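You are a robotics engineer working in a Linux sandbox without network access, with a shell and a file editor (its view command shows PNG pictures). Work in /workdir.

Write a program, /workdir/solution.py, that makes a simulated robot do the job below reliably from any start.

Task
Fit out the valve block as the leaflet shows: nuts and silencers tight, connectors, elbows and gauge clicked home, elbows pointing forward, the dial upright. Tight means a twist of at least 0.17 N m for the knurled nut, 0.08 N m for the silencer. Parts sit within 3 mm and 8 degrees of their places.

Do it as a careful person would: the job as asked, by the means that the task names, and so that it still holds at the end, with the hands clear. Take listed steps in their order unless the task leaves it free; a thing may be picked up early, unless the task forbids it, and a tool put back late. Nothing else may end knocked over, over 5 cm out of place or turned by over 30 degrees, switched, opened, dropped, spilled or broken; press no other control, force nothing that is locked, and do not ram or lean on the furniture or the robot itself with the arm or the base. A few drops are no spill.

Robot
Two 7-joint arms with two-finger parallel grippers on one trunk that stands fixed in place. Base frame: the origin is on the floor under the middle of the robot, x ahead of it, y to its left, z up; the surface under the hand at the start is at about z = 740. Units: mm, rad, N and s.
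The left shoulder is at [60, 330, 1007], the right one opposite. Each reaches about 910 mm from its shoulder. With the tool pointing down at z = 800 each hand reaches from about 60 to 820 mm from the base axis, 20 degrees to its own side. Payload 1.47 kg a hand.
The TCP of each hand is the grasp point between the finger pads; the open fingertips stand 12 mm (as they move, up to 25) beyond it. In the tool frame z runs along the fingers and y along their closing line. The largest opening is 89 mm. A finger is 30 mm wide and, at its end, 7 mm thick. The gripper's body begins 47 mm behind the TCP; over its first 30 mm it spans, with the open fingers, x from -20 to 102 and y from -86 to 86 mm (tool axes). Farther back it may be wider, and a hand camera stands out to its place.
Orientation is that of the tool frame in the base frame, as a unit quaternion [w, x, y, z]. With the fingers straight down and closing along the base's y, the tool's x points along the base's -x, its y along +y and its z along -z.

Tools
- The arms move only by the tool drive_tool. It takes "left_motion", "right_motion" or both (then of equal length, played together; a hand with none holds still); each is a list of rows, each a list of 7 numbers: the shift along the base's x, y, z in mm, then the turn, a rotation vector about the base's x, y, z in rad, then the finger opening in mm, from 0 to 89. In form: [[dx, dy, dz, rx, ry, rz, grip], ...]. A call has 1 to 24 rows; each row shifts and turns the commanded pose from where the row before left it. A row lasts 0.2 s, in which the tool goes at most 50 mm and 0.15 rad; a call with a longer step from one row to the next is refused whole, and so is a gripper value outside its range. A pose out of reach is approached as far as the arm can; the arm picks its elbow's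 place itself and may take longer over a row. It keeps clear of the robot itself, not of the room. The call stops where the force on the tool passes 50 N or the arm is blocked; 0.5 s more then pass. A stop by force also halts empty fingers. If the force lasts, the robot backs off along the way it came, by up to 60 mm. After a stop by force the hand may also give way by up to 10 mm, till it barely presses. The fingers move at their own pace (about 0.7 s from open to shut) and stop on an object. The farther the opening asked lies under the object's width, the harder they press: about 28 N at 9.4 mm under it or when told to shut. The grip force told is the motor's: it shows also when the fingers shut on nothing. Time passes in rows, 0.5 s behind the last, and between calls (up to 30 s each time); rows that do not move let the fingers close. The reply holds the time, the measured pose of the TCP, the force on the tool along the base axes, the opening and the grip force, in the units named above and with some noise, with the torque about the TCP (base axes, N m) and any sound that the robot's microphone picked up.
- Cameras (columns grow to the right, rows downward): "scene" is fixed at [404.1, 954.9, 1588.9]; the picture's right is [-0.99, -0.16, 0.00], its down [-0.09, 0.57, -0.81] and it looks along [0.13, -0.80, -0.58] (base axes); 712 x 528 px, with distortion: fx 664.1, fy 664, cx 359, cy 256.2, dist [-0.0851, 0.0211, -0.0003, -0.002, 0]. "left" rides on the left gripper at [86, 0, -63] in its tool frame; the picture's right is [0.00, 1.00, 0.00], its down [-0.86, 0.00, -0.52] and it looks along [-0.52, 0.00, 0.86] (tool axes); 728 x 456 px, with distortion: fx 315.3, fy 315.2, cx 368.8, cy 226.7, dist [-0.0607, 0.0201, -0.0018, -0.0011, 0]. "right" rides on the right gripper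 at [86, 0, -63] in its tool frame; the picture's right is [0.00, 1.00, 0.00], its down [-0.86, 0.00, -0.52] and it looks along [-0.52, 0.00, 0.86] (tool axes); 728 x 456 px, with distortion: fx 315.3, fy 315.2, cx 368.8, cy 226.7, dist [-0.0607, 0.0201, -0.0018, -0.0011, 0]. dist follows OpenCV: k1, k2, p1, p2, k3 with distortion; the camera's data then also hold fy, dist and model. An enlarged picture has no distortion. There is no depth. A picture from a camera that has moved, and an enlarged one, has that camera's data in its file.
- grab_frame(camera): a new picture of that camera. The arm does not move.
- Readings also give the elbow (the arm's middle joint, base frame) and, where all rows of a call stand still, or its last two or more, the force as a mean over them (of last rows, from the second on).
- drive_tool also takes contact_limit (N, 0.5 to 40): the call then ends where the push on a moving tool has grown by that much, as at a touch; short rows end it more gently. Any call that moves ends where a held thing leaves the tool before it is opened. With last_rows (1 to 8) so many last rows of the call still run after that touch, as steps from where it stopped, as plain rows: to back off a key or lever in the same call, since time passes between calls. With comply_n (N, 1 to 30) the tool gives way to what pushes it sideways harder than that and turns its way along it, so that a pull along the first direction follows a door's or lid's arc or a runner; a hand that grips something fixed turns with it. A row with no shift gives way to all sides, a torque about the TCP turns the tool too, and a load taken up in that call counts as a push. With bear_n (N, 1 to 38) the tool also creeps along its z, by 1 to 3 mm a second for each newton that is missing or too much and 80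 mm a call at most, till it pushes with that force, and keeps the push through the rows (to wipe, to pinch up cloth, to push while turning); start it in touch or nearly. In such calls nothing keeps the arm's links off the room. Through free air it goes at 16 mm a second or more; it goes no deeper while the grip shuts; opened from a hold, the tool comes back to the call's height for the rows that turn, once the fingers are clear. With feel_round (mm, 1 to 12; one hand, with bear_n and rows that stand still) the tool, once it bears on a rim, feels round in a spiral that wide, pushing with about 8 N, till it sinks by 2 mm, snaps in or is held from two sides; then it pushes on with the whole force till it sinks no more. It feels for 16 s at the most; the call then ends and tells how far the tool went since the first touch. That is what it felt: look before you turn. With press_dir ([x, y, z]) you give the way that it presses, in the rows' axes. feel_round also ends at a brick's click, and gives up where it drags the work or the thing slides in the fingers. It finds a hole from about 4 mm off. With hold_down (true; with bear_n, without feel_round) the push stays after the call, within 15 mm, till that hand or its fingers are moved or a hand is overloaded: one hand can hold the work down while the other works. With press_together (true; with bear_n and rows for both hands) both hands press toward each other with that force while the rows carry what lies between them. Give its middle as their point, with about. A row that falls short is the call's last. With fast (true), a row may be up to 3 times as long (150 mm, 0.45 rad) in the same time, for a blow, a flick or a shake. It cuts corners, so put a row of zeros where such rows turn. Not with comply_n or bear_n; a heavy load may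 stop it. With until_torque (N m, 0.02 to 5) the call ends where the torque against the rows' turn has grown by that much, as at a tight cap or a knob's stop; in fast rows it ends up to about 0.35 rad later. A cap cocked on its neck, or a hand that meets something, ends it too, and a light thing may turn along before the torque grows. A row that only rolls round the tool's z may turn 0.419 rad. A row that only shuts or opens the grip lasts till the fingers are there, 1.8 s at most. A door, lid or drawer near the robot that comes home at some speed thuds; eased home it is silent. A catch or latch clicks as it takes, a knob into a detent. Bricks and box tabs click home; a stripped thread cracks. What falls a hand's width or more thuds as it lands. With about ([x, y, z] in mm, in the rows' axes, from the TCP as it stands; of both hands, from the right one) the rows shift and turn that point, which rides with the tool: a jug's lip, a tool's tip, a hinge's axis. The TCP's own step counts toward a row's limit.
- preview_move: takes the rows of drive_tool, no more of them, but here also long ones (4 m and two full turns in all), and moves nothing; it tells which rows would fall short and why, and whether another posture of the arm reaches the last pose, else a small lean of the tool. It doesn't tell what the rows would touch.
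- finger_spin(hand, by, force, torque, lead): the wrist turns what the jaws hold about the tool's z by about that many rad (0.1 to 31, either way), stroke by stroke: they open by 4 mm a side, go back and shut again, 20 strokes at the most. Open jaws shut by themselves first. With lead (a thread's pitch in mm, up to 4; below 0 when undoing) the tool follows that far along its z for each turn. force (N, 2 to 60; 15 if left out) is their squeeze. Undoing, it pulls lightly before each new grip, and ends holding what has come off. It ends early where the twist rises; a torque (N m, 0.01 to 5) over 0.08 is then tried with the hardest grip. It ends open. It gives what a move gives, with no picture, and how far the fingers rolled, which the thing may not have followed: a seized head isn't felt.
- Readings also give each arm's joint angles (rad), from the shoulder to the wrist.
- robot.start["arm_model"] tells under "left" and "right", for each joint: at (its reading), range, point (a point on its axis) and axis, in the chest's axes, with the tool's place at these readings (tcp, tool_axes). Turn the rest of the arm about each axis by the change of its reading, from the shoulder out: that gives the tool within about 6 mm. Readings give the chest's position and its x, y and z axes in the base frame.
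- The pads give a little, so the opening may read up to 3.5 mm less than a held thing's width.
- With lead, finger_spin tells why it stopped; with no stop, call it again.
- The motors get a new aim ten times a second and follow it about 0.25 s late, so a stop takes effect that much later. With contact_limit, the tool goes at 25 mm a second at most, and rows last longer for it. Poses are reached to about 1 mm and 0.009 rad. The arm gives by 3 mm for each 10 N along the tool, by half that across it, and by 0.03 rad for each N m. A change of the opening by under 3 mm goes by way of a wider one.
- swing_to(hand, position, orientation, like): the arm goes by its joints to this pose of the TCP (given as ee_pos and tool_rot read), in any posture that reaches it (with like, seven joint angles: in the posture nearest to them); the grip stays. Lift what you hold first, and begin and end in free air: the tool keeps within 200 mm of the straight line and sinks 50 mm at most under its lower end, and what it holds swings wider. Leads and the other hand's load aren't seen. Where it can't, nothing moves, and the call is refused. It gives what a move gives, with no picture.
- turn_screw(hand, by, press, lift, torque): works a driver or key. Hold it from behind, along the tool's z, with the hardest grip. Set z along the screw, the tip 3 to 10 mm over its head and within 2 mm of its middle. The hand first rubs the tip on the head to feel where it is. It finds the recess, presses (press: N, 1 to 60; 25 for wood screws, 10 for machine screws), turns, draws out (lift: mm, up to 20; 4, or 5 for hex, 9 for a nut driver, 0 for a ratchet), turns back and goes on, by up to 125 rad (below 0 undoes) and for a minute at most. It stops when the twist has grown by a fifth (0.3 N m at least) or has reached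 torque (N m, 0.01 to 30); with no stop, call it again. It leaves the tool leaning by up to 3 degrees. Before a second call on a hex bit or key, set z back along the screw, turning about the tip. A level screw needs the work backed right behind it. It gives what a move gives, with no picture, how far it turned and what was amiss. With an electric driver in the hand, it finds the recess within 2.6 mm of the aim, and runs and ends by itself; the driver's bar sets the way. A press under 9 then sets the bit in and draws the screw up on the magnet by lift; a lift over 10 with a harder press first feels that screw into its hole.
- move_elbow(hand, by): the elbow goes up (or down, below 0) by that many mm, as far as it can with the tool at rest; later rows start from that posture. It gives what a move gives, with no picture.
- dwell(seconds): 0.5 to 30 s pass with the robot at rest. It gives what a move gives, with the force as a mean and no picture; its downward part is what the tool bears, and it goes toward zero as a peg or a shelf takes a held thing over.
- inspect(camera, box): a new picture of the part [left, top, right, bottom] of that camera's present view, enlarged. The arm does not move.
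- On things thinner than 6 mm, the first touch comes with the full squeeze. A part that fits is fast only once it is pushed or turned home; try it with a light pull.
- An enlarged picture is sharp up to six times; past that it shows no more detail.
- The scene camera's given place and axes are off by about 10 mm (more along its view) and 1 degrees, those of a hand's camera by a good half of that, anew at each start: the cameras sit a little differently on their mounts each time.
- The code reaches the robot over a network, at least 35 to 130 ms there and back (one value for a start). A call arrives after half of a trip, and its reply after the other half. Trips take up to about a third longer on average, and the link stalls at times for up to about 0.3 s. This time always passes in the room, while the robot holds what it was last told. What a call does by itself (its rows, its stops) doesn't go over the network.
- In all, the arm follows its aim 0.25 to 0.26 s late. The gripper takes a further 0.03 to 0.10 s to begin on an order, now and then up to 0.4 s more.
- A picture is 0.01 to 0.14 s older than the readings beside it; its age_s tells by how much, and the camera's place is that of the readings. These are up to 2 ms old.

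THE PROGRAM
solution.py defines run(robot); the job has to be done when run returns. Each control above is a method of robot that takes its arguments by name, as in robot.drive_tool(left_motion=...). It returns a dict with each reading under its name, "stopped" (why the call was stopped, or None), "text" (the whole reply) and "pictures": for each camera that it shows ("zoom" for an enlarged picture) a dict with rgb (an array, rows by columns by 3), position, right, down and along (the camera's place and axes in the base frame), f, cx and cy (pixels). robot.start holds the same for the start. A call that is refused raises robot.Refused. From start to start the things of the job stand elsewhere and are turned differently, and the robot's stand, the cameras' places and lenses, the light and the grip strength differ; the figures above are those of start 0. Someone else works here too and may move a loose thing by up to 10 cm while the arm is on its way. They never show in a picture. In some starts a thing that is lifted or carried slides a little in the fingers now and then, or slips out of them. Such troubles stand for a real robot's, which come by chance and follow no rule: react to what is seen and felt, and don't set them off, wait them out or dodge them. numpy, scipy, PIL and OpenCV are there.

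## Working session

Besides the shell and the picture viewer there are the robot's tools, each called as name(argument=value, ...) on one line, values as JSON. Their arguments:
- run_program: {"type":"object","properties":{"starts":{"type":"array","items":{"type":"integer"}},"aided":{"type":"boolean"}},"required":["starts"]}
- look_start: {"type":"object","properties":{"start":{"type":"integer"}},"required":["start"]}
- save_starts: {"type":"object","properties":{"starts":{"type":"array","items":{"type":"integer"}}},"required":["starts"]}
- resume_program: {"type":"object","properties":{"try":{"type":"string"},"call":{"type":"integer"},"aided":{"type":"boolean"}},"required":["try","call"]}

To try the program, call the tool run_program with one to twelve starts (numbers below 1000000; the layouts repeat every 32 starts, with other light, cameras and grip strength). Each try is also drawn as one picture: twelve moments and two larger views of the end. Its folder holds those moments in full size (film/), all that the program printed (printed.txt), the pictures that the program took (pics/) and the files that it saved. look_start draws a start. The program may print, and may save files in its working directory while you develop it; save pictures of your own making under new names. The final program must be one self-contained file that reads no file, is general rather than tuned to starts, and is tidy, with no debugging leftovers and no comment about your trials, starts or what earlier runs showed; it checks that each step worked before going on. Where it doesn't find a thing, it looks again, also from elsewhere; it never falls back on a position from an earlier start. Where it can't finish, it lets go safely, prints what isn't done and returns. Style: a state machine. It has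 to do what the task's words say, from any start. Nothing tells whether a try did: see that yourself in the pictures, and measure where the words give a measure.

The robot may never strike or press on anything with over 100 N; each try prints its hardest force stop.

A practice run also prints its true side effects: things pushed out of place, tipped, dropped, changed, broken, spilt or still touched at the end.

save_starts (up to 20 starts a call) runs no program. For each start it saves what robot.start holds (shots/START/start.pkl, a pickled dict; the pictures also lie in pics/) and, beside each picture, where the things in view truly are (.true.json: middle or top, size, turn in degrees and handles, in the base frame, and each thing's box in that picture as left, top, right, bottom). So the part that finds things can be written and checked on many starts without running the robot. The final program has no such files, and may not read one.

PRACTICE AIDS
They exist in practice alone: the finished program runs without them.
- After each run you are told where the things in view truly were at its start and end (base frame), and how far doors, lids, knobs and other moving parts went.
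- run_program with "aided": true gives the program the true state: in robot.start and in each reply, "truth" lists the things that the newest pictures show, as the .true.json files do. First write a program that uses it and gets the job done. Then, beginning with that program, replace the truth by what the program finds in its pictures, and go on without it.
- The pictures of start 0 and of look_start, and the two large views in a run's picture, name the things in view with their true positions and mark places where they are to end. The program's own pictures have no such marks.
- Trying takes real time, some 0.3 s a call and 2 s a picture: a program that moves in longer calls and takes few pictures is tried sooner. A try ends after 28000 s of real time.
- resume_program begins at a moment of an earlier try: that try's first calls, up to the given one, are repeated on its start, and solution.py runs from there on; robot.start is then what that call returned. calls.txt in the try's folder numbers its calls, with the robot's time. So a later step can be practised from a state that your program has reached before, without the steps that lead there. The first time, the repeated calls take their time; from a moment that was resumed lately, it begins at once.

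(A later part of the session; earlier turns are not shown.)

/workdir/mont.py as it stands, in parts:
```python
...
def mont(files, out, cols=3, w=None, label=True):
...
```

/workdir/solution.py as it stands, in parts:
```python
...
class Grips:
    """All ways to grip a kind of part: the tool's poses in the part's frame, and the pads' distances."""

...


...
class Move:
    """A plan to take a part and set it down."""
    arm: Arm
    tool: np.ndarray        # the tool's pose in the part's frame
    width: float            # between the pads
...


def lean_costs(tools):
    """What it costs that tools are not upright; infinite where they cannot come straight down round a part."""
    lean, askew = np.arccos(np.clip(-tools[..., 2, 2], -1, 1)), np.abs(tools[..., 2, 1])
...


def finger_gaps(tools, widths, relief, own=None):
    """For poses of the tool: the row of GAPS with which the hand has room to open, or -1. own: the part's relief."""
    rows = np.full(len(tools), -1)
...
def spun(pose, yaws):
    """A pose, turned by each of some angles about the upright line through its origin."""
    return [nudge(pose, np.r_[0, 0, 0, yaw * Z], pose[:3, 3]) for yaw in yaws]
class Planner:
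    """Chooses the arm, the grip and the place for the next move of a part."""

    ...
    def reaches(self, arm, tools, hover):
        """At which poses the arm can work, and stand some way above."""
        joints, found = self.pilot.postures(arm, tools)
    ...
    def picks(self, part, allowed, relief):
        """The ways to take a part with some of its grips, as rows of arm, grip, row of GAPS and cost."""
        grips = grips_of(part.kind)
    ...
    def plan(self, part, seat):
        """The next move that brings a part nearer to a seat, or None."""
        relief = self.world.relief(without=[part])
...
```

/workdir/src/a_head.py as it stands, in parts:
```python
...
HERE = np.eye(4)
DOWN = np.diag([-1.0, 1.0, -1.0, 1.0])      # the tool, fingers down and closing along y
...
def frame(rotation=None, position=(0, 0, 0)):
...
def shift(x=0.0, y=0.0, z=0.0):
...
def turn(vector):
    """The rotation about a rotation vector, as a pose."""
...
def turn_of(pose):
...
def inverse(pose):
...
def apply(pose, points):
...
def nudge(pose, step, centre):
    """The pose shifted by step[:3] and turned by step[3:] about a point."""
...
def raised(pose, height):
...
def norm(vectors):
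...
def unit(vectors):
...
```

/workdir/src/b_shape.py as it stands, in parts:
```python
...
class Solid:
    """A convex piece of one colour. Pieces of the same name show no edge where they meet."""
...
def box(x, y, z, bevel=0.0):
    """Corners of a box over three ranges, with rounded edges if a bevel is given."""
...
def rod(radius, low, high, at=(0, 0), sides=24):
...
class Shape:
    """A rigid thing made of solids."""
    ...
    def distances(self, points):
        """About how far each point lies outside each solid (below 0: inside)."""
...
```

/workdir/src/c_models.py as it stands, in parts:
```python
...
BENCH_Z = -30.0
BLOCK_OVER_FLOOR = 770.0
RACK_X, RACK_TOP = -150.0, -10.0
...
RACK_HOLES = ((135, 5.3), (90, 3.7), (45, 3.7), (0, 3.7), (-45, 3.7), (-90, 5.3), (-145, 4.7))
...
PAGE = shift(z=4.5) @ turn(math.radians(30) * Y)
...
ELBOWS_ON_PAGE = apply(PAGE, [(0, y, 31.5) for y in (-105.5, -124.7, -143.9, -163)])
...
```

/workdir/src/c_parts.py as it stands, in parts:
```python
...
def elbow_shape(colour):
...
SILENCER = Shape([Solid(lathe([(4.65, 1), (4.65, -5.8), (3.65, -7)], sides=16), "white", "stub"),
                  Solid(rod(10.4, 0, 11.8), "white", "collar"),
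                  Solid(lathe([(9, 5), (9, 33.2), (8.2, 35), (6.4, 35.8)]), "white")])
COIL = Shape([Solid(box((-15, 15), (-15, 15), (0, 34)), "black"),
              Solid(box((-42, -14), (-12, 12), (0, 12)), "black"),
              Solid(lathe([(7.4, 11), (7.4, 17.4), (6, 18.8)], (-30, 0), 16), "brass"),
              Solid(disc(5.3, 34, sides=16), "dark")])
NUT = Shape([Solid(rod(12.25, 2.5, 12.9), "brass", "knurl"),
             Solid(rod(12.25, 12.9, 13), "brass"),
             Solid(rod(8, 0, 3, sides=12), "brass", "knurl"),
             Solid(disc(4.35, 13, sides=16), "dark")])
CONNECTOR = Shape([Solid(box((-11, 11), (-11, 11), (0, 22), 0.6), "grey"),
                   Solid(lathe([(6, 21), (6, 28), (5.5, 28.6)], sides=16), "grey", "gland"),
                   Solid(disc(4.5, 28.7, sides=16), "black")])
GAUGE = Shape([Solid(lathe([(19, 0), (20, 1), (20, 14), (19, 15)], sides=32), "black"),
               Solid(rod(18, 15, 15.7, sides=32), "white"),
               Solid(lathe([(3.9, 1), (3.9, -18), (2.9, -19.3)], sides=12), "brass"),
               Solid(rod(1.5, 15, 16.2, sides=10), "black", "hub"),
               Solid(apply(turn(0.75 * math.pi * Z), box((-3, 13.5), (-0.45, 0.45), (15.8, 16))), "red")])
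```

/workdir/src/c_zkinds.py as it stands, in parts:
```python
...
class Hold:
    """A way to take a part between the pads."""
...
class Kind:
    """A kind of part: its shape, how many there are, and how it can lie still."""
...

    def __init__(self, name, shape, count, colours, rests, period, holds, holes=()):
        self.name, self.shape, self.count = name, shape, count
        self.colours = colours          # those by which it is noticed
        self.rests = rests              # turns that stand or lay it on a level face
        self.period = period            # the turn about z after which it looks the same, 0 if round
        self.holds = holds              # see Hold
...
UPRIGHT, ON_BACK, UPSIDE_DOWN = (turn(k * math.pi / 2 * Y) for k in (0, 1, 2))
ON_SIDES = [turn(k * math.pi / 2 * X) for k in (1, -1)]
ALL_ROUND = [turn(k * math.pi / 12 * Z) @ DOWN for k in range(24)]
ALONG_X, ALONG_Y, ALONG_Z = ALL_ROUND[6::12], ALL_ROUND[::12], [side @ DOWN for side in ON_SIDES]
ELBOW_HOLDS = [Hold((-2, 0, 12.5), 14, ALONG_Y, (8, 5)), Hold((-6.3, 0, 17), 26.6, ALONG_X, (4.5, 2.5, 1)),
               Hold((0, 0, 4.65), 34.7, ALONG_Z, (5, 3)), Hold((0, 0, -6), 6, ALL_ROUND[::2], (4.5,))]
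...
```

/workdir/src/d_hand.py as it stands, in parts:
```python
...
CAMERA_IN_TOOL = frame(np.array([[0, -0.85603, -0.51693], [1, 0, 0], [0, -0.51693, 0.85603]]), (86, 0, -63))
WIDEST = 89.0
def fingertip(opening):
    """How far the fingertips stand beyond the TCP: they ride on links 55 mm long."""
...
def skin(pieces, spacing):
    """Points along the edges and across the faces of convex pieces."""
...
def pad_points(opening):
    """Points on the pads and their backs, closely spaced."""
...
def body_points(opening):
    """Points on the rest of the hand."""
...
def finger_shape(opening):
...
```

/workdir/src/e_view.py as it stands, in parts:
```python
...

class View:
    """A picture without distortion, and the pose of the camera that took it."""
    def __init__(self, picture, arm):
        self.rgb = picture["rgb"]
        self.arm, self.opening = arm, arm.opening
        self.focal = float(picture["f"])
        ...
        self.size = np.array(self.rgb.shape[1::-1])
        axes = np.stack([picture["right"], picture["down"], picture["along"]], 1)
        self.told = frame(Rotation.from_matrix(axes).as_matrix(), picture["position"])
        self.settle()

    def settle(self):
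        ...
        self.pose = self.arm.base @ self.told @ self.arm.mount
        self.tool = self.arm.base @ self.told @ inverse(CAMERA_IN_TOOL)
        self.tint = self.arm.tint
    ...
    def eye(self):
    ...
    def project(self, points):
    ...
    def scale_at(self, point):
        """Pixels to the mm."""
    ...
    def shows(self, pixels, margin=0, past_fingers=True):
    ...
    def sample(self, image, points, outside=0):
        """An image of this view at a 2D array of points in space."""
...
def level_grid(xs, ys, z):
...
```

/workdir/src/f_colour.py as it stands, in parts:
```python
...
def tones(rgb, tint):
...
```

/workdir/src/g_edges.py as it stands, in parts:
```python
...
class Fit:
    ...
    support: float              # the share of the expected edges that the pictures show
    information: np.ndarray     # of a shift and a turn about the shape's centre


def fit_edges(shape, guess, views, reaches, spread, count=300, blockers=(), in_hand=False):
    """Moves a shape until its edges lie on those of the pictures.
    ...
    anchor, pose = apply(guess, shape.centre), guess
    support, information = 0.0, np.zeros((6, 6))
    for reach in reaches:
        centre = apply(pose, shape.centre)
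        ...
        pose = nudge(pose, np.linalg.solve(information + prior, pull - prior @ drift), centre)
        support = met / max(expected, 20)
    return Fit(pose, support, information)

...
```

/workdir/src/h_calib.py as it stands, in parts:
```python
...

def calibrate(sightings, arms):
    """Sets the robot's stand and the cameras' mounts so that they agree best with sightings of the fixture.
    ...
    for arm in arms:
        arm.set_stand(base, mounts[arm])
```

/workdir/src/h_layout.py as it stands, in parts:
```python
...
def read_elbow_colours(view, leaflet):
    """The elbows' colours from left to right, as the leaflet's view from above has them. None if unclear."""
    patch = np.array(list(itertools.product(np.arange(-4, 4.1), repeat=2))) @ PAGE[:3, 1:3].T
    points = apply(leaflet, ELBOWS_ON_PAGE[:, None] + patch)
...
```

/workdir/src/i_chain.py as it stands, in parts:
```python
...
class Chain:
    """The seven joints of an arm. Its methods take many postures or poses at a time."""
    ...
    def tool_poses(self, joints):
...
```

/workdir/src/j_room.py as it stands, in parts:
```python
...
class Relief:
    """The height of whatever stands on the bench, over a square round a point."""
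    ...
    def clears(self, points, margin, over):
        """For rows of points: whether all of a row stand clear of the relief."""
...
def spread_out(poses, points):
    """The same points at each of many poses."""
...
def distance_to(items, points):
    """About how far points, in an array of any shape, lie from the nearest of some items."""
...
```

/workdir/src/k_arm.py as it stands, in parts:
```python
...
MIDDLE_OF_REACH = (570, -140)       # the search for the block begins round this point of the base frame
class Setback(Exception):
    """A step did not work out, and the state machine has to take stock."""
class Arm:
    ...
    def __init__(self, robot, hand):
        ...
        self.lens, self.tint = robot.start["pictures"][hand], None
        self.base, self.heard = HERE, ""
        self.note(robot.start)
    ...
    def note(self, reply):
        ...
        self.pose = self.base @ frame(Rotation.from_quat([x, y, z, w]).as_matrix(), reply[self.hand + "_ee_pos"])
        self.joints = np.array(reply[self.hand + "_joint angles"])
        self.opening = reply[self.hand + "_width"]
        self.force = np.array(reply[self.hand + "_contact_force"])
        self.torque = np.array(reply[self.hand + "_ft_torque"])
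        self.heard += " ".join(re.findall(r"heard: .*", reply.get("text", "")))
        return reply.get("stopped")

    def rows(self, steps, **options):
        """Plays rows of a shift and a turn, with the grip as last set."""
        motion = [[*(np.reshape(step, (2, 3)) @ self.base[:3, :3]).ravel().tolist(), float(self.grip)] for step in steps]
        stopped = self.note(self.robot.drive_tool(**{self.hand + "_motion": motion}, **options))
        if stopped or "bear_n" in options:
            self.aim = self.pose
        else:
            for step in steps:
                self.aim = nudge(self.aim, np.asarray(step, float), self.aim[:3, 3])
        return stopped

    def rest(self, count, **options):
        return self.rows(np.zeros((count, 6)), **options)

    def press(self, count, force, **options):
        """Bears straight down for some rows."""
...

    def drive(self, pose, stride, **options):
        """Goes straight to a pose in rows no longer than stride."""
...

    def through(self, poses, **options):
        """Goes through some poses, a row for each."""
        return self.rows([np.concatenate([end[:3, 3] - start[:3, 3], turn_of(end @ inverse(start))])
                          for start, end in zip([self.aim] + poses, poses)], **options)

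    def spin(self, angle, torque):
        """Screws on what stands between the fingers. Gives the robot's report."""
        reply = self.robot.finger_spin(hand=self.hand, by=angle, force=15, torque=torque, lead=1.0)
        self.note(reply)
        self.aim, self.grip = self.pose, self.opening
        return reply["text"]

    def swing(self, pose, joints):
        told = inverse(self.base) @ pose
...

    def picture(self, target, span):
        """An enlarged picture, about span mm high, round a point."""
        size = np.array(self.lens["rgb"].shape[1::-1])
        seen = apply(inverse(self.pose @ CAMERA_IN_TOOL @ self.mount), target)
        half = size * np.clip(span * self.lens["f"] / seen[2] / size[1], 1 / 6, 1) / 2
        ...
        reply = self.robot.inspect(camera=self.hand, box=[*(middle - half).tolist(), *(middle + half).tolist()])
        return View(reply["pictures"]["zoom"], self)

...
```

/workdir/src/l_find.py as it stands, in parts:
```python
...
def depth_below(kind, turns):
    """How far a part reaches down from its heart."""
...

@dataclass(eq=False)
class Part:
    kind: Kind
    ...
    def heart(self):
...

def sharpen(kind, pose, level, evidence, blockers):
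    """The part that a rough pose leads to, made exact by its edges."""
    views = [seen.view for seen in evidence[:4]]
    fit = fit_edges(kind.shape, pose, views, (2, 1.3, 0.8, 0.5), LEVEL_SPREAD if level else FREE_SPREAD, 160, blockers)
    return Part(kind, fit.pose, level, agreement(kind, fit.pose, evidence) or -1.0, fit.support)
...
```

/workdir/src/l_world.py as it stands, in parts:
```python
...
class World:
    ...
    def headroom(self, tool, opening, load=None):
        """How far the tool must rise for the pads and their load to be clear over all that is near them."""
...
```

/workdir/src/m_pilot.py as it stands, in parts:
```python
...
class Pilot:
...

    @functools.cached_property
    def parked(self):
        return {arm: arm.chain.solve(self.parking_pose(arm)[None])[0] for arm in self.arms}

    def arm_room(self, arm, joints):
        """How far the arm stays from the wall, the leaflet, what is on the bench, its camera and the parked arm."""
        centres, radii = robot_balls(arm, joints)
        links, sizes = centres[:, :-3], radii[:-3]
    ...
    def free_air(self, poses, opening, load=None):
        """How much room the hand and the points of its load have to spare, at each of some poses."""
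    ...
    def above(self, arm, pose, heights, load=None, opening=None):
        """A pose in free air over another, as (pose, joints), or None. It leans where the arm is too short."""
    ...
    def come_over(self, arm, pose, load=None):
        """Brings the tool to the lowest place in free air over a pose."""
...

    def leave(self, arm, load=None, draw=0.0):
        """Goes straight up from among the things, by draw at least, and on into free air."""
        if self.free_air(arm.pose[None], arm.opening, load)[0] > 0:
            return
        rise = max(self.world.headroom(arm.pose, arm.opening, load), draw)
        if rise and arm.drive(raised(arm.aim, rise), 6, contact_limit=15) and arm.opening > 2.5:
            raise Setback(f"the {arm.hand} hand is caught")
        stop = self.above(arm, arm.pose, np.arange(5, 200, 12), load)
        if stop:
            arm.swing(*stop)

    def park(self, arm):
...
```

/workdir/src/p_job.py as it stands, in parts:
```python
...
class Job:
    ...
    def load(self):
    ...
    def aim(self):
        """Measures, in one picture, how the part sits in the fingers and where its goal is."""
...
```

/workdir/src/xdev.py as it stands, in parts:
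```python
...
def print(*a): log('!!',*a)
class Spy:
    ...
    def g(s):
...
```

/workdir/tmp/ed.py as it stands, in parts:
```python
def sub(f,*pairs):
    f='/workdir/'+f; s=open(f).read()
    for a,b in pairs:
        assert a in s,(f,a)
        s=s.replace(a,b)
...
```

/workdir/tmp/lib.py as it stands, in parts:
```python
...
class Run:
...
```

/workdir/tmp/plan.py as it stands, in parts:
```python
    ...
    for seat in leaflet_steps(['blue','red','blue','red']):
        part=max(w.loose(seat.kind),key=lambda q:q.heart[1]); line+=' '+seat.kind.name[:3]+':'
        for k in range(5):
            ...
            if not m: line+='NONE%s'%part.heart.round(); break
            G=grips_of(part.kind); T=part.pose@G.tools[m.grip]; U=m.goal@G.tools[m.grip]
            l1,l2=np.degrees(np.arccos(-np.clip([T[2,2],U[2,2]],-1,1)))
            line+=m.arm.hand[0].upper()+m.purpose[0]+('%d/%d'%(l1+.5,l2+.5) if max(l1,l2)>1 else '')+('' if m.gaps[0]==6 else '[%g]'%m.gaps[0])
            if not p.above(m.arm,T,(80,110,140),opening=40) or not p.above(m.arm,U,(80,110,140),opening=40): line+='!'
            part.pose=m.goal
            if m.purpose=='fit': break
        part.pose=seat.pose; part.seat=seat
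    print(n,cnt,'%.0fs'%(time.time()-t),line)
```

View /workdir/tmp/m.png

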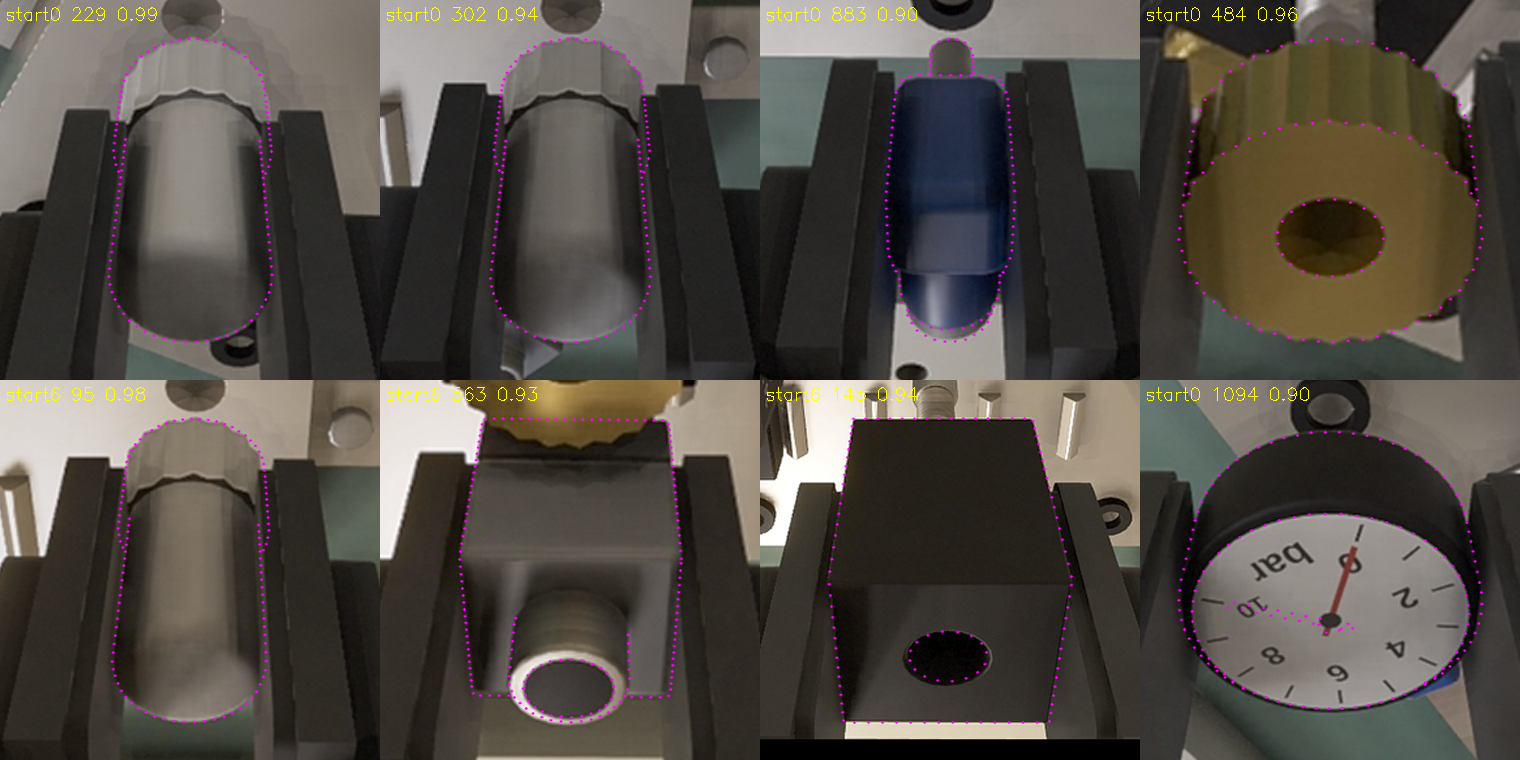

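```bash
cd /workdir; python - <<'EOF'
exec(open('/workdir/tmp/ed.py').read())
# ---- readings, views
sub('src/e_view.py',("self.arm, self.opening = arm, arm.opening","self.arm, self.opening, self.reading = arm, arm.opening, arm.reading"),
("self.tool = self.arm.base @ self.told @ inverse(CAMERA_IN_TOOL)","self.tool = self.arm.origin @ self.reading"))
cut('src/k_arm.py','        self.base, self.heard = HERE','        self.joints = np.array(reply','''        self.heard, self.grip = "", WIDEST
        self.note(robot.start)
        self.camera = inverse(self.reading) @ camera_pose(self.lens)
        self.set_stand(inverse(shift(*MIDDLE_OF_REACH, BLOCK_OVER_FLOOR)), HERE)

    def set_stand(self, base, mount, drift=(0, 0, 0)):
        """Sets the robot's base frame, how the camera sits against its given pose, and how the tool's readings are off."""
        self.base, self.mount, self.origin = base, mount, base @ shift(*drift)
        self.aim, start = self.pose, self.robot.start
        chest = frame(np.array(start["chest axes"]).T, start["chest position"])
        self.chain = Chain(start["arm_model"][self.hand], base @ chest, self.side)

    @property
    def pose(self):
        return self.origin @ self.reading

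    def note(self, reply):
        """Takes in a reply. Gives why the call was stopped, or None."""
        w, x, y, z = reply[self.hand + "_tool_rot"]
        self.reading = frame(Rotation.from_quat([x, y, z, w]).as_matrix(), reply[self.hand + "_ee_pos"])
''')
cut('src/k_arm.py','    def through(','    def spin(','''    def through(self, poses, **options):
        """Goes through some poses, a row for each."""
        return self.rows([way_between(*pair) for pair in zip([self.aim] + poses, poses)], **options)

''')
cut('src/k_arm.py','    def rows(','    def rest(','''    def rows(self, steps, **options):
        """Plays rows of a shift and a turn, with the grip as last set. Gives why they were stopped, or None."""
        for done in range(0, len(steps), 24):
            batch = np.array(steps[done:done + 24])
            motion = np.c_[(batch.reshape(-1, 3) @ self.base[:3, :3]).reshape(-1, 6), np.full(len(batch), self.grip)]
            stopped = self.note(self.robot.drive_tool(**{self.hand + "_motion": motion.tolist()}, **options))
            for step in batch:
                self.aim = nudge(self.aim, step, self.aim[:3, 3])
            if stopped or "bear_n" in options:
                self.aim = self.pose
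            if stopped:
                return stopped
        return None

''')
cut('src/k_arm.py','    def drive(','    def spin(','''    def drive(self, poses, stride, **options):
        """Goes straight to a pose, or from pose to pose, in rows no longer than stride."""
        steps, stops = [], [self.aim, *np.reshape(poses, (-1, 4, 4))]
        for start, end in zip(stops, stops[1:]):
            way = np.concatenate([end[:3, 3] - start[:3, 3], turn_of(end @ inverse(start))])
            count = int(max(norm(way[:3]) / stride, norm(way[3:]) / 0.145)) + 1
            steps += [way / count] * count
        return self.rows(steps, **options)

''')
cut('src/k_arm.py','    def swing(','    def picture(','''    def swing(self, pose, joints, splits=2):
        """Goes to a pose by the joints; by halves where the robot refuses the whole way."""
        told = inverse(self.origin) @ pose
        x, y, z, w = Rotation.from_matrix(told[:3, :3]).as_quat().tolist()
        try:
            stopped = self.note(self.robot.swing_to(hand=self.hand, position=told[:3, 3].tolist(),
                                                    orientation=[w, x, y, z], like=joints.tolist()))
        except self.robot.Refused as refusal:
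            if not splits or np.abs(joints - self.joints).max() < 0.3:
                raise Setback(f"the {self.hand} arm cannot go there: {refusal}") from refusal
            middle = (self.joints + joints) / 2
            self.swing(self.chain.tool_poses(middle[None])[0], middle, splits - 1)
            self.swing(pose, joints, splits - 1)
            return
        self.aim = self.pose if stopped else pose
        if stopped:
            raise Setback(f"the {self.hand} arm was {stopped}")

''')
sub('src/k_arm.py',("self.pose @ CAMERA_IN_TOOL @ self.mount","self.pose @ self.camera @ self.mount"),
('''        return View(reply["pictures"]["zoom"], self)''','''        self.note(reply)
        return View(reply["pictures"]["zoom"], self)'''),
('''        self.force = np.array(reply[self.hand + "_contact_force"])
        self.torque = np.array(reply[self.hand + "_ft_torque"])
''',''))
sub('src/e_view.py',('''class View:''','''def camera_pose(picture):
    axes = np.stack([picture["right"], picture["down"], picture["along"]], 1)
    return frame(Rotation.from_matrix(axes).as_matrix(), picture["position"])


class View:'''),('''        axes = np.stack([picture["right"], picture["down"], picture["along"]], 1)
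        self.told = frame(Rotation.from_matrix(axes).as_matrix(), picture["position"])
''','''        self.told = camera_pose(picture)
'''))
sub('src/h_calib.py',("        arm.set_stand(base, mounts[arm])","        arm.set_stand(base, mounts[arm], reading_drift([view for view, _ in sightings if view.arm is arm]))"),
("def calibrate(",'''def reading_drift(views):
    """The part of the offset between a camera's and its tool's readings that does not turn with the tool."""
    rows = [np.hstack([view.reading[:3, :3], np.eye(3)]) for view in views] + [0.5 * np.eye(6)[3:]]
    offsets = [(view.told - view.reading)[:3, 3] for view in views] + [np.zeros(3)]
    return np.linalg.lstsq(np.vstack(rows), np.concatenate(offsets), rcond=None)[0][3:]


def calibrate('''))
# ---- leaflet
cut('src/h_layout.py','    patch = np.array(',None,'''    patch = np.array(list(itertools.product(np.arange(-3, 3.1), repeat=2))) @ PAGE[:3, 1:3].T
    best, colours = 0.2, None
    for slip in itertools.product(np.arange(-24, 25, 2), np.arange(-9, 10, 3)):
        points = apply(leaflet, ELBOWS_ON_PAGE[:, None] + patch + PAGE[:3, 1:3] @ slip)
        _, red, blue = tones(view.sample(view.rgb, points), view.tint)
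        redness = (np.sign(red - blue) * (np.abs(red - blue - 0.1) > 0.6) * view.shows(view.project(points))).mean(1)
        if np.abs(redness).min() > best and (redness > 0).sum() == 2:
            best, colours = np.abs(redness).min(), ["red" if value > 0 else "blue" for value in redness]
    return colours


''')
# ---- dial, in-hand fit
sub('src/c_parts.py',("GAUGE = Shape(","NEEDLE = 0.75 * math.pi          # where the gauge's needle rests; the top of its dial is towards x\nGAUGE = Shape("),
('''               Solid(rod(1.5, 15, 16.2, sides=10), "black", "hub"),
               Solid(apply(turn(0.75 * math.pi * Z), box((-3, 13.5), (-0.45, 0.45), (15.8, 16))), "red")])''','''               Solid(rod(1.5, 15, 16.2, sides=10), "black", "hub")])'''))
sub('src/l_find.py',('''def sharpen(kind''','''def read_dial(pose, views):
    """The gauge's pose, turned about its axis so that the needle lies where the views show it."""
    angles = np.radians(np.arange(360))
    spokes = np.arange(4, 12, 0.5)[:, None, None] * np.stack([np.cos(angles), np.sin(angles), 0 * angles], 1)
    points, redness = apply(pose, spokes + 16 * Z), np.zeros(360)
    for view in views:
        if unit(view.eye - pose[:3, 3]) @ pose[:3, 2] > 0.3:
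            red = np.clip(tones(view.sample(view.rgb, points), view.tint)[1] - 0.15, 0, 0.6)
            redness += view.scale_at(pose[:3, 3]) * (red * view.shows(view.project(points))).mean(0)
    if redness.max() < 0.1:
        return pose
    weights = np.maximum(redness - redness.max() / 2, 0) * (np.cos(angles - angles[redness.argmax()]) > 0.97)
    return pose @ turn((np.angle(weights @ np.exp(1j * angles)) - NEEDLE) * Z)


def fit_part(kind, guess, views, *settings):
    fit = fit_edges(kind.shape, guess, views, *settings)
    if kind.shape is GAUGE:
        fit.pose = read_dial(fit.pose, views)
    return fit


def fit_in_hand(kind, held, view, width):
    """How a part sits between the pads: about as it was taken, unless the picture shows that it slid."""
    fingers, axes = [(finger_shape(width), view.tool)], np.kron(np.eye(2), view.tool[:3, :3])
    firm, slack = (axes @ np.diag(np.square(spread)) @ axes.T
                   for spread in ((1.5, 0.5, 0.5, 0.004, 0.02, 0.02), (5, 0.5, 5, 0.004, 0.15, 0.02)))

    def fit(guess, spread, reaches=(2, 1.3, 0.8, 0.5, 0.3), count=300):
        return fit_part(kind, guess, [view], reaches, spread, count, fingers, True)

    taken, slid = fit(view.tool @ held, firm), fit(view.tool @ held, slack)
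    if max(taken.support, slid.support) < 0.8:
        starts = [fit(view.tool @ shift(x, 0, z) @ turn(angle * Y) @ held, slack, (2.5, 1.5, 0.8), 120)
                  for x in range(-9, 10, 3) for z in (-3, 2, 7, 12) for angle in (-0.25, 0, 0.25)]
        slid = fit(max(starts, key=lambda start: start.support).pose, slack)
    return slid if slid.support > taken.support + 0.06 else taken


def sharpen(kind'''),("fit = fit_edges(kind.shape, pose, views, (2, 1.3, 0.8, 0.5), LEVEL","fit = fit_part(kind, pose, views, (2, 1.3, 0.8, 0.5), LEVEL"))
sub('src/g_edges.py',("    information: np.ndarray     # of a shift and a turn about the shape's centre\n","    information: np.ndarray     # of a shift and a turn about the shape's centre\n    in_sight: float             # the share of the shape's edges that are expected in a picture\n"),
("    support, information = 0.0, np.zeros((6, 6))\n",""),("        support = met / max(expected, 20)\n    return Fit(pose, support, information)","    return Fit(pose, met / max(expected, 20), information, expected / count / len(views))"))
# ---- kinds
sub('src/c_zkinds.py',("def __init__(self, name, shape, count, colours, rests, period, holds, holes=()):","def __init__(self, name, shape, count, colours, rests, sides, period, holds, holes=()):"),
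("        self.rests = rests              # turns that stand or lay it on a level face\n","        self.rests = rests              # turns with which it commonly stands or lies on a level face\n        self.sides = sides              # turns that lay it down\n"),
('''    @functools.cached_property
    def tips(''','''    @functools.cached_property
    def points(self):
        """Points all over it."""
        return skin([solid.corners for solid in self.shape.solids], 7)

    @functools.cached_property
    def tips('''))
cut('src/c_zkinds.py','ELBOW_HOLDS = ','@dataclass(eq=False)\nclass Seat','''ON_RIM = [ON_BACK @ turn(k * math.pi / 12 * Z) for k in range(24)]
ON_FLANKS = ON_SIDES + [ON_BACK]
ELBOW_HOLDS = [Hold((-2, 0, 12.5), 14, ALONG_Y, (8, 5, 1)), Hold((-6.3, 0, 17), 26.6, ALONG_X, (4.5, 2.5, 1)),
               Hold((0, 0, 4.65), 34.7, ALONG_Z, (5, 3)), Hold((0, 0, -8), 6, ALL_ROUND[::2], (4.5, 2.5)),
               Hold((-13.5, 0, 14.6), 12.5, [turn(k * math.pi / 6 * X) @ DOWN for k in range(12)], (4.5, 2.5))]
KINDS = {kind.name: kind for kind in (
    Kind("coil", COIL, 4, ["black"], [UPRIGHT], ON_FLANKS, 2 * math.pi,
         [Hold((-3, 0, 22), 30, ALONG_Y, (10, 4)), Hold((0, 0, 27), 30, ALONG_X, (5.5, 1)),
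          Hold((0, 0, 17), 34, ALONG_Z, (8, 2)), Hold((-13.5, 0, 7), 57, ALONG_X, (4, 1))]),
    Kind("gauge", GAUGE, 1, ["black", "white"], [UPRIGHT], ON_RIM, 2 * math.pi,
         [Hold((0, 0, 7.5), 40, ALL_ROUND, (5.5, 3.5))], (4.7, 5.3)),
    Kind("nut", NUT, 4, ["brass"], [UPRIGHT], ON_RIM, 0, [Hold((0, 0, 8), 24.5, ALL_ROUND, (5, 3, 1))]),
    *(Kind(colour + " elbow", elbow_shape(colour), 2, [colour], ON_SIDES + [UPSIDE_DOWN], ON_FLANKS, 2 * math.pi,
           ELBOW_HOLDS, (3.7,)) for colour in ("red", "blue")),
    Kind("silencer", SILENCER, 2, ["white"], [UPRIGHT], ON_RIM, 0, [Hold((0, 0, 23), 18, ALL_ROUND, (9, 5))], (5.3,)),
    Kind("connector", CONNECTOR, 4, ["grey"], [UPRIGHT], ON_RIM[::6], math.pi / 2,
         [Hold((0, 0, 13), 22, ALONG_X + ALONG_Y, (9, 5, 1)), Hold((0, 0, 25.5), 12, ALL_ROUND[::2], (2.5,))]))}


''')
# ---- low carry
sub('src/m_pilot.py',('''    def leave(self, arm, load=None, draw=0.0):
        """Goes straight up from among the things, by draw at least, and on into free air."""
        if self.free_air(arm.pose[None], arm.opening, load)[0] > 0:
            return
        rise = max(self.world.headroom(arm.pose, arm.opening, load), draw)
        if rise and arm.drive(raised(arm.aim, rise), 6, contact_limit=15) and arm.opening > 2.5:
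            raise Setback(f"the {arm.hand} hand is caught")
        stop = self.above(arm, arm.pose, np.arange(5, 200, 12), load)
        if stop:
            arm.swing(*stop)
''','''    def lift(self, arm, load=None):
        """Goes straight up from among the things."""
        rise = self.world.headroom(arm.pose, arm.opening, load)
        if rise and arm.drive(raised(arm.aim, rise), 6, contact_limit=15) and arm.opening > 2.5:
            raise Setback(f"the {arm.hand} hand is caught")

    def leave(self, arm, load=None):
        """Goes up from among the things, and on into free air."""
        if self.free_air(arm.pose[None], arm.opening, load)[0] < 0:
            self.lift(arm, load)
            stop = self.above(arm, arm.pose, np.arange(5, 200, 12), load)
            if stop:
                arm.swing(*stop)

    def low_ways(self, arm, pose, joints, load):
        """Ways to a pose that keep close over the things, those first from which a load would fall least."""
        relief, opening, middle = self.world.relief(), round(arm.opening), load.mean(0)
        points = np.vstack([load, pad_points(opening)[::2], body_points(opening)])
        start, end = apply(arm.aim, middle), apply(pose, middle)
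        length = norm((end - start)[:2])
        shares = np.linspace(0, 1, int(max(length / 10, np.abs(joints - arm.joints).max() / 0.08)) + 2)[:, None]
        ways = []
        for (begin, finish), bulge in itertools.product(((0, 1), (0.35, 1), (0, 0.65)), (0, 0.15, -0.15, 0.35, -0.35)):
            poses = arm.chain.tool_poses(arm.joints + (joints - arm.joints) * np.clip((shares - begin) / (finish - begin), 0, 1))
            track = start + shares * (end - start) + np.sin(math.pi * shares) * bulge * np.cross(Z, end - start)
            poses[:, :3, 3] = track * (1, 1, 0) - poses[:, :3, :3] @ middle
            places = spread_out(poses, points)
            needed = (relief.at(places, 7.5) - places[..., 2]).max(1) + 10
            heights = (needed - np.maximum(np.abs(shares - shares.T) - shares[1], 0) * (length + 50)).max(1)
            poses[:, 2, 3] += heights
            falls = heights + places[:, :len(load), 2].min(1) - BENCH_Z
            near_edge = np.clip((-180 - track[:, 0]) / 30, 0, 9)
            if falls.max() < 200:
                ways.append((((falls + 15) * (1 + near_edge)).mean() * (1 + 2.5 * bulge ** 2) + begin - finish, poses))
        return [poses for _, poses in sorted(ways, key=lambda way: way[0])]

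    def carry(self, arm, pose, load):
        """Takes a load to a pose, slowly and low over the bench where the arm has room for that."""
        joints, found = self.postures(arm, pose[None])
        for poses in self.low_ways(arm, pose, joints[0], load)[:6] if found[0] else ():
            postures, fine = self.postures(arm, poses[::2])
            if fine.all() and np.abs(np.diff([arm.joints, *postures, joints[0]], axis=0)).max() < 1.0:
                stopped = arm.drive([*poses, pose], 16)
                if stopped:
                    raise Setback(f"the {arm.hand} arm was {stopped}")
                return
        self.leave(arm, load)
        self.come_over(arm, pose, load)
'''))
EOF
cat > src/n_plan.py <<'EOF'
# ---------------------------------------------------------------------------- planning a move

TILTS = np.radians(np.arange(-165, 181, 15))
GAPS = ((6.0, 4.5, 0.0), (4.0, 3.0, 0.25), (2.5, 1.5, 0.7))     # of each pad from the part and from others, and the cost
STEEPEST = math.radians(62)
STAGING_SPOTS = ([(RACK_X, y, RACK_TOP) for y in (22, -22, 67, -67, 112, -117)]
                 + [(-88, y, BENCH_Z) for y in (0, 60, -60, 120, -120)])


class Grips:
    """All ways to grip a kind of part: the tool's poses in the part's frame, and the pads' distances."""

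    def __init__(self, kind):
        rows = []
        for rank, hold in enumerate(kind.holds):
            pads = pad_points(hold.width + 1.5)
            for tilt, depth, side in itertools.product(TILTS, hold.depths, (0, 5, -5, 10, -10)):
                in_pad = turn(tilt * Y) @ shift(side, 0, depth - fingertip(hold.width))
                tools = shift(*hold.middle) @ np.array(hold.turns) @ in_pad
                free = distance_to([(kind.shape, HERE)], spread_out(tools[:1 if len(tools) > 12 else None], pads)).min(1) > 0
                cost = 0.003 * side ** 2 + 0.07 * (hold.depths[0] - depth) + 0.1 * rank * (1 + rank)
                rows += [(tool, hold.width, cost) for tool in tools[np.resize(free, len(tools))]]
        self.tools, self.widths, self.costs = map(np.array, zip(*rows))
        self.axial = (self.tools[:, 2, 2] < -0.999) & (self.widths >= min(14, kind.holds[0].width))


grips_of = functools.lru_cache(None)(Grips)


@dataclass
class Move:
    """A plan to take a part and set it down."""
    arm: Arm
    grip: int               # its place in the kind's Grips
    tool: np.ndarray        # the tool's pose in the part's frame
    width: float            # between the pads
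    gaps: tuple             # of each pad from the part, before taking it and after letting it go
    goal: np.ndarray        # the part's pose in the end
    purpose: str            # "fit", "hole" or "ground"
    entry: float            # how far over its goal the part may first touch


def lean_costs(tools, askew_limit=0.42):
    """What it costs that tools are not upright; infinite where they cannot come straight down round a part."""
    lean, askew = np.arccos(np.clip(-tools[..., 2, 2], -1, 1)), np.abs(tools[..., 2, 1])
    return np.where((lean < STEEPEST) & (askew < askew_limit), lean + lean ** 4 + 4 * askew ** 2 + askew, np.inf)


def finger_gaps(tools, widths, relief, own=None):
    """For poses of the tool: the row of GAPS with which the hand has room to open, or -1. own: the part's relief."""
    rows = np.full(len(tools), -1)
    for width in np.unique(widths):
        left = np.flatnonzero(widths == width)
        left = left[relief.clears(spread_out(tools[left], pad_points(width)), 1.5, 1.0)]
        for row, (gap, margin, _) in enumerate(GAPS):
            pads = spread_out(tools[left], pad_points(width + 2 * gap))
            free = relief.clears(pads, margin, 1.0)
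            if own:
                free &= own.clears(pads, 1.0, 0.5)
            free[free] = relief.clears(spread_out(tools[left[free]], body_points(width + 2 * gap)), 7.5, 5)
            rows[left[free]], left = row, left[~free]
    return rows


def spun(pose, yaws):
    """A pose, turned by each of some angles about the upright line through its origin."""
    return [nudge(pose, np.r_[0, 0, 0, yaw * Z], pose[:3, 3]) for yaw in yaws]


class Planner:
    """Chooses the arm, the grip and the place for the next move of a part."""

    def __init__(self, world, pilot):
        self.world, self.pilot = world, pilot

    def reaches(self, arm, tools, hover):
        """At which poses the arm can work, and stand some way above."""
        joints, found = self.pilot.postures(arm, tools)
        if found.any():
            upper, fine = self.pilot.postures(arm, raised(tools[found], hover))
            found[found] = fine & (np.abs(upper - joints[found]).max(1) < 0.6)
        return joints, found

    def picks(self, part, allowed, relief):
        """The ways to take a part with some of its grips, as rows of arm, grip, row of GAPS and cost."""
        grips = grips_of(part.kind)
        costs = grips.costs + lean_costs(part.pose @ grips.tools)
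        chosen = np.flatnonzero(allowed & np.isfinite(costs))
        own = Relief([part.item], part.heart, 70, 1.0, -999)
        gaps = finger_gaps(part.pose @ grips.tools[chosen], grips.widths[chosen], relief, own)
        chosen, gaps = chosen[gaps >= 0], gaps[gaps >= 0]
        costs = costs[chosen] + np.array(GAPS)[gaps, 2]
        rows = []
        for index, arm in enumerate(self.pilot.arms):
            for batch in np.array_split(np.argsort(costs), len(costs) // 250 + 1):
                joints, found = self.reaches(arm, part.pose @ grips.tools[chosen[batch]], 42)
                effort = 0.02 * norm(joints - arm.joints) + 0.3 * (np.abs(joints[:, 6]) > 2.7)
                rows += np.column_stack([np.full(len(batch), index), chosen[batch], gaps[batch],
                                         costs[batch] + effort])[found].tolist()
                if sum(row[0] == index for row in rows) > 400:
                    break
        return np.reshape(rows, (-1, 4))

    def moves(self, kind, picks, goals, goal_costs, entry, purpose, relief, askew_limit=0.1):
        """Pairings of a pick with a goal that the hand has room and reach for: the cheapest, then ever others."""
        grips, goals = grips_of(kind), np.reshape(goals, (-1, 4, 4))
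        arms, chosen, gaps = picks[:, :3].astype(int).T
        tools = np.float32(goals) @ np.float32(grips.tools[chosen, None])
        costs = picks[:, 3:] + goal_costs + lean_costs(tools, askew_limit)
        order = np.argsort(costs, None)[:min(np.isfinite(costs).sum(), 6000)]
        used = np.zeros(len(goals), bool)
        for batch in np.array_split(order, len(order) // 300 + 1):
            pick, goal = np.unravel_index(batch[~used[batch % max(len(goals), 1)]], costs.shape)
            rows = finger_gaps(tools[pick, goal], grips.widths[chosen[pick]], relief)
            totals = np.where(rows < 0, np.inf, costs[pick, goal] + 0.5 * np.array(GAPS)[rows, 2])
            for index, arm in enumerate(self.pilot.arms):
                mine = np.flatnonzero((arms[pick] == index) & (rows >= 0))
                joints, found = self.reaches(arm, np.float64(tools[pick[mine], goal[mine]]), entry + 18)
                totals[mine] += np.where(found, 0.06 * np.abs(joints[:, 6]) + 0.3 * (np.abs(joints[:, 6]) > 2.7), np.inf)
            for best in np.argsort(totals)[:np.isfinite(totals).sum()]:
                if not used[goal[best]]:
                    grip, pose = chosen[pick[best]], goals[goal[best]]
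                    yield Move(self.pilot.arms[arms[pick[best]]], grip, grips.tools[grip], grips.widths[grip],
                               (GAPS[gaps[pick[best]]][0], GAPS[rows[best]][0]), pose, purpose, entry)
                    used |= (norm((goals - pose)[:, :3, 3]) < 35) & (goals[:, :3, 2] @ pose[:3, 2] > 0.7)

    def to_seat(self, part, seat, relief):
        """A move straight to the seat, with the fingers along the part's axis. A slight lean lengthens the reach."""
        kind = part.kind
        picks = self.picks(part, grips_of(kind).axial, relief)
        on_rack = part.pose[2, 2] > 0.99 and part.pose[2, 3] > RACK_TOP - 2
        for lean in (0, 0.025, 0.05) if on_rack else (0,):
            goals = [nudge(goal, np.r_[0, 0, 0, 0, -lean, 0], goal[:3, 3] + seat.entry / 2 * Z)
                     for goal in spun(seat.place, np.arange(0, 6.28, kind.period or math.pi / 12))]
            for move in self.moves(kind, picks, goals, 0.0, seat.entry, "fit", relief):
                return move
        return None

    @staticmethod
    def free_spots(part, spots, relief):
        """Those of some spots that have room for a part, the roomiest first, with their costs."""
        free = []
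        for rank, spot in enumerate(spots):
            rings = [rod(radius, 0, 0)[:24] + spot for radius in part.kind.shape.radius * np.array([0, 0.5, 1, 1.6, 2.2])]
            blocked = relief.at(np.array(rings), 7.5).max(1) > spot[2] + 1.5
            if not blocked[:3].any() and norm((part.heart - spot)[:2]) > 15:
                free.append((0.02 * rank + 0.3 * (spot[2] < RACK_TOP) + 0.2 * blocked.sum(), spot))
        return sorted(free)[:4]

    def into_holes(self, part, picks, relief):
        """Moves that stand a part with its stem in a hole of the rack. It may be let go a little short."""
        holes = [(RACK_X, y, RACK_TOP) for radius in part.kind.holes for y, bore in RACK_HOLES if bore == radius]
        rows = [(goal, cost + 0.06 * short) for cost, spot in self.free_spots(part, holes, relief) for short in (0, 2, 4)
                for goal in spun(raised(shift(*spot), short), np.arange(12) * math.pi / 6)]
        return self.moves(part.kind, picks, [row[0] for row in rows], np.array([row[1] for row in rows]),
                          -part.kind.tips[:, 2].min(), "hole", relief)

    def onto_spots(self, part, picks, relief, rests, askew_limit=0.1):
        """Moves to a free spot, where the part is to stand or lie in one of some ways."""
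        kind = part.kind
        rests = [shift(*(depth_below(kind, rest[None, :3, :3]) * Z - apply(rest, kind.heart))) @ rest for rest in rests]
        rows = [(pose @ rest, cost) for cost, spot in self.free_spots(part, STAGING_SPOTS, relief)
                for pose in spun(shift(*spot), np.arange(12) * math.pi / 6) for rest in rests]
        return self.moves(kind, picks, [row[0] for row in rows], np.array([row[1] for row in rows]), 3.0, "ground",
                          relief, askew_limit)

    def towards_seat(self, part, seat, relief, stops):
        """The first move of a way to the seat with so many stops at most: lying down, then upright."""
        move = self.to_seat(part, seat, relief)
        if move or not stops:
            return move
        picks = self.picks(part, True, relief)
        upright = self.into_holes(part, picks, relief) if part.kind.holes else self.onto_spots(part, picks, relief, [UPRIGHT])
        for left, moves in enumerate((upright, self.onto_spots(part, picks, relief, part.kind.sides))[:stops]):
            for move in itertools.islice(moves, 4):
                settled = raised(move.goal, (RACK_TOP - move.goal[2, 3]) * (move.purpose == "hole"))
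                if self.towards_seat(Part(part.kind, settled), seat, relief, left):
                    return move
        return None

    def aside(self, part, relief, picks=None):
        """A move to a free spot that does not tilt the part."""
        picks = self.picks(part, True, relief) if picks is None else picks
        return next(self.onto_spots(part, picks, relief, [frame(part.pose[:3, :3])], 0.45), None)

    def put_down(self, part, move):
        """Another goal for a part that was taken with a move: any free spot."""
        picks, relief = np.array([[self.pilot.arms.index(move.arm), move.grip, 0, 0]]), self.world.relief()
        rests = part.kind.sides if part.kind.holes else [UPRIGHT]
        return next(self.onto_spots(part, picks, relief, rests), None) or self.aside(part, relief, picks)

    def plan(self, part, seat):
        """The next move that brings a part nearer to a seat, or None."""
        relief = self.world.relief(without=[part])
        return self.towards_seat(part, seat, relief, 2) or self.aside(part, relief)


EOF
sed -i 's/G=grips_of(part.kind); T=part.pose@G.tools\[m.grip\]; U=m.goal@G.tools\[m.grip\]/T=part.pose@m.tool; U=m.goal@m.tool/; s/part.pose=m.goal$/part.pose=raised(m.goal,(RACK_TOP-m.goal[2,3])*(m.purpose=="hole"))/; s/part.seat=seat/part.seat=seat; seat.part=part/' tmp/plan.py
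sed -i "s/line+=m.arm.hand\[0\].upper()+m.purpose\[0\]/line+=m.arm.hand[0].upper()+m.purpose[0]+('(w%g)'%m.width if 'elb' in part.kind.name and m.width not in(14,26.6) else '')/; s/line+=' '+seat.kind.name\[:3\]+':'/line+=' '+seat.kind.name[0]+':'/" tmp/plan.py; cat tmp/pall.sh; sh tmp/pall.sh 2>&1 | sed 's/ [a-z]:[RL]f\b//g' | cut -c1-420
```

```text
(python3 tmp/plan.py 0 2 3 4 5 > tmp/o1 2>&1 & python3 tmp/plan.py 6 7 8 9 10 11 > tmp/o2 2>&1; wait); cat tmp/o1 tmp/o2
0 32 18s  s:Lh15/15Rf s:LhRf c:LgRf c:Rg15/15Rf n:Rg15/15Rf n:Rg15/15Rf[4] c:Rg15/15Rf c:Rg30/30Rf b:Rh45/45Rf r:Lh45/45Rf b:Lg(w34.7)20/0[2.5]Lh45/45Rf r:Rh45/45Rf
2 24 6s  s:Rh15/15Rf b:Lh45/45Lf r:Rg(w34.7)Lh45/45Rf b:Rh45/45Rf r:NONE[ -61. -371.  -21.]
3 32 12s  c:LgRf c:LgRf c:Lg15/15Rf n:Rg15/15Rf c:Rg15/15Lf c:Rg15/15Rf b:Lh45/45Rf r:LgRh45/45Rf b:Rg(w34.7)12/12[4]Lg(w34.7)12/15Lh45/45Rf g:Rh15/15Rf
4 31 11s  c:LgRf c:LgRf c:Rg15/15Rf c:Rg15/15Rf b:Lg(w34.7)Lh45/45Rf r:Rg(w34.7)15/15[4]Rh45/45Rf b:Rg[4]Lh45/45Rf r:RgLh30/60Rf
5 30 15s  s:LhRf n:Rg30/30Rf n:Rg30/30Rf c:Rg30/30Rf b:NONE[ -39. -172.  -23.] r:Lg(w34.7)Lh45/45Rf b:RgRh45/45Rf r:LgRh45/45Rf g:Rh15/15Rf
6 27 16s  n:Rg15/15Rf c:Rg15/15Rf b:Lh30/60Rf r:Lh45/45Rf b:Rg(w34.7)Lh45/45Rf r:LgRh45/45Rf g:Lf52/0
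7 32 10s  n:Rg15/15Rf c:Rg15/15Rf c:Rg15/15Rf b:Lg(w6)LgRgLgRg r:Lg15/15Rh30/60Lf b:Lg(w34.7)Lh45/45Rf r:Rg16/30Rh45/45Rf
8 24 4s  c:Rg15/15Rf b:Rh45/45Rf r:Lh50/45Rf b:Lh45/45Rf r:Rh45/45Rf
9 27 9s  c:Rg30/30Rf b:Lg10/0Rh45/45Rf r:Lh45/45[4]Rf b:Rh45/45Rf r:Lg(w6)30/60Lh45/45Rf g:Rh15/15Rf
10 30 13s  s:Rf47/0 c:Lg15/15Lf c:Lg15/15Rf n:Rg15/15Rf c:Rg15/15Lf c:Rg15/15Rf b:NONE[ 18. 165. -21.] r:Lg(w34.7)Lh45/45Rf b:Lh45/45Rf r:Rg(w34.7)Rh45/45Rf g:Rh15/15Lf
11 26 9s  n:Rg30/30!Rf b:Lg(w34.7)Rh45/45Rf r:Rh45/45Rf b:Rg(w6)Rh45/45Rf r:Rh45/45Rf
```

```bash
cd /workdir; ls src; cat > tmp/t1.py <<'EOF'
exec(open('tmp/plan.py').read().split("if __name__")[0])
ims=[]
for n,pt in((2,(-61,-371)),(5,(-39,-172)),(10,(18,165)),(7,(43,167))):
    w,p,pl=setup(n); part=min(w.parts,key=lambda q:norm(q.heart[:2]-pt)); rel=w.relief([part]); g=grips_of(part.kind)
    T=part.pose@g.tools; ok=np.isfinite(lean_costs(T)); own=Relief([part.item],part.heart,70,1.0,-999)
    a=finger_gaps(T[ok],g.widths[ok],rel,own); b=finger_gaps(T[ok],g.widths[ok],rel)
    print(n,part.level,part.pose[2,:3],len(T),ok.sum(),'gaps',(a>=0).sum(),'no own',(b>=0).sum(),np.unique(g.widths[ok][b>=0]),'picks',len(pl.picks(part,True,rel)))
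    F,vs,tags=load(n); vs=sorted([v for v in vs if v.shows(v.project(part.heart[None]),30)[0]],key=lambda v:-unit(v.eye-part.heart)[2])
    G=level_grid(part.heart[0]-np.arange(-55,55,.3),part.heart[1]-np.arange(-55,55,.3),-20); ims.append((255*(vs[0].sample(vs[0].rgb,G)/255.)**.7).astype('u1'))
mont(ims,'tmp/m.png',4)
EOF
python tmp/t1.py
```

```text
a_head.py
b_shape.py
c_models.py
c_parts.py
c_zkinds.py
d_hand.py
e_view.py
f_colour.py
g_edges.py
h_calib.py
h_layout.py
i_chain.py
j_room.py
k_arm.py
l_find.py
l_world.py
m_pilot.py
n_plan.py
o_scout.py
p_job.py
xdev.py
2 False [ 0.15  0.97 -0.2 ] 3459 502 gaps 0 no own 0 [] picks 0
5 True [-0.  1. -0.] 3459 512 gaps 0 no own 0 [] picks 0
10 False [-0.02  0.98  0.18] 3459 512 gaps 0 no own 0 [] picks 0
7 True [-0. -0. -1.] 3459 1244 gaps 160 no own 164 [6.] picks 184
```

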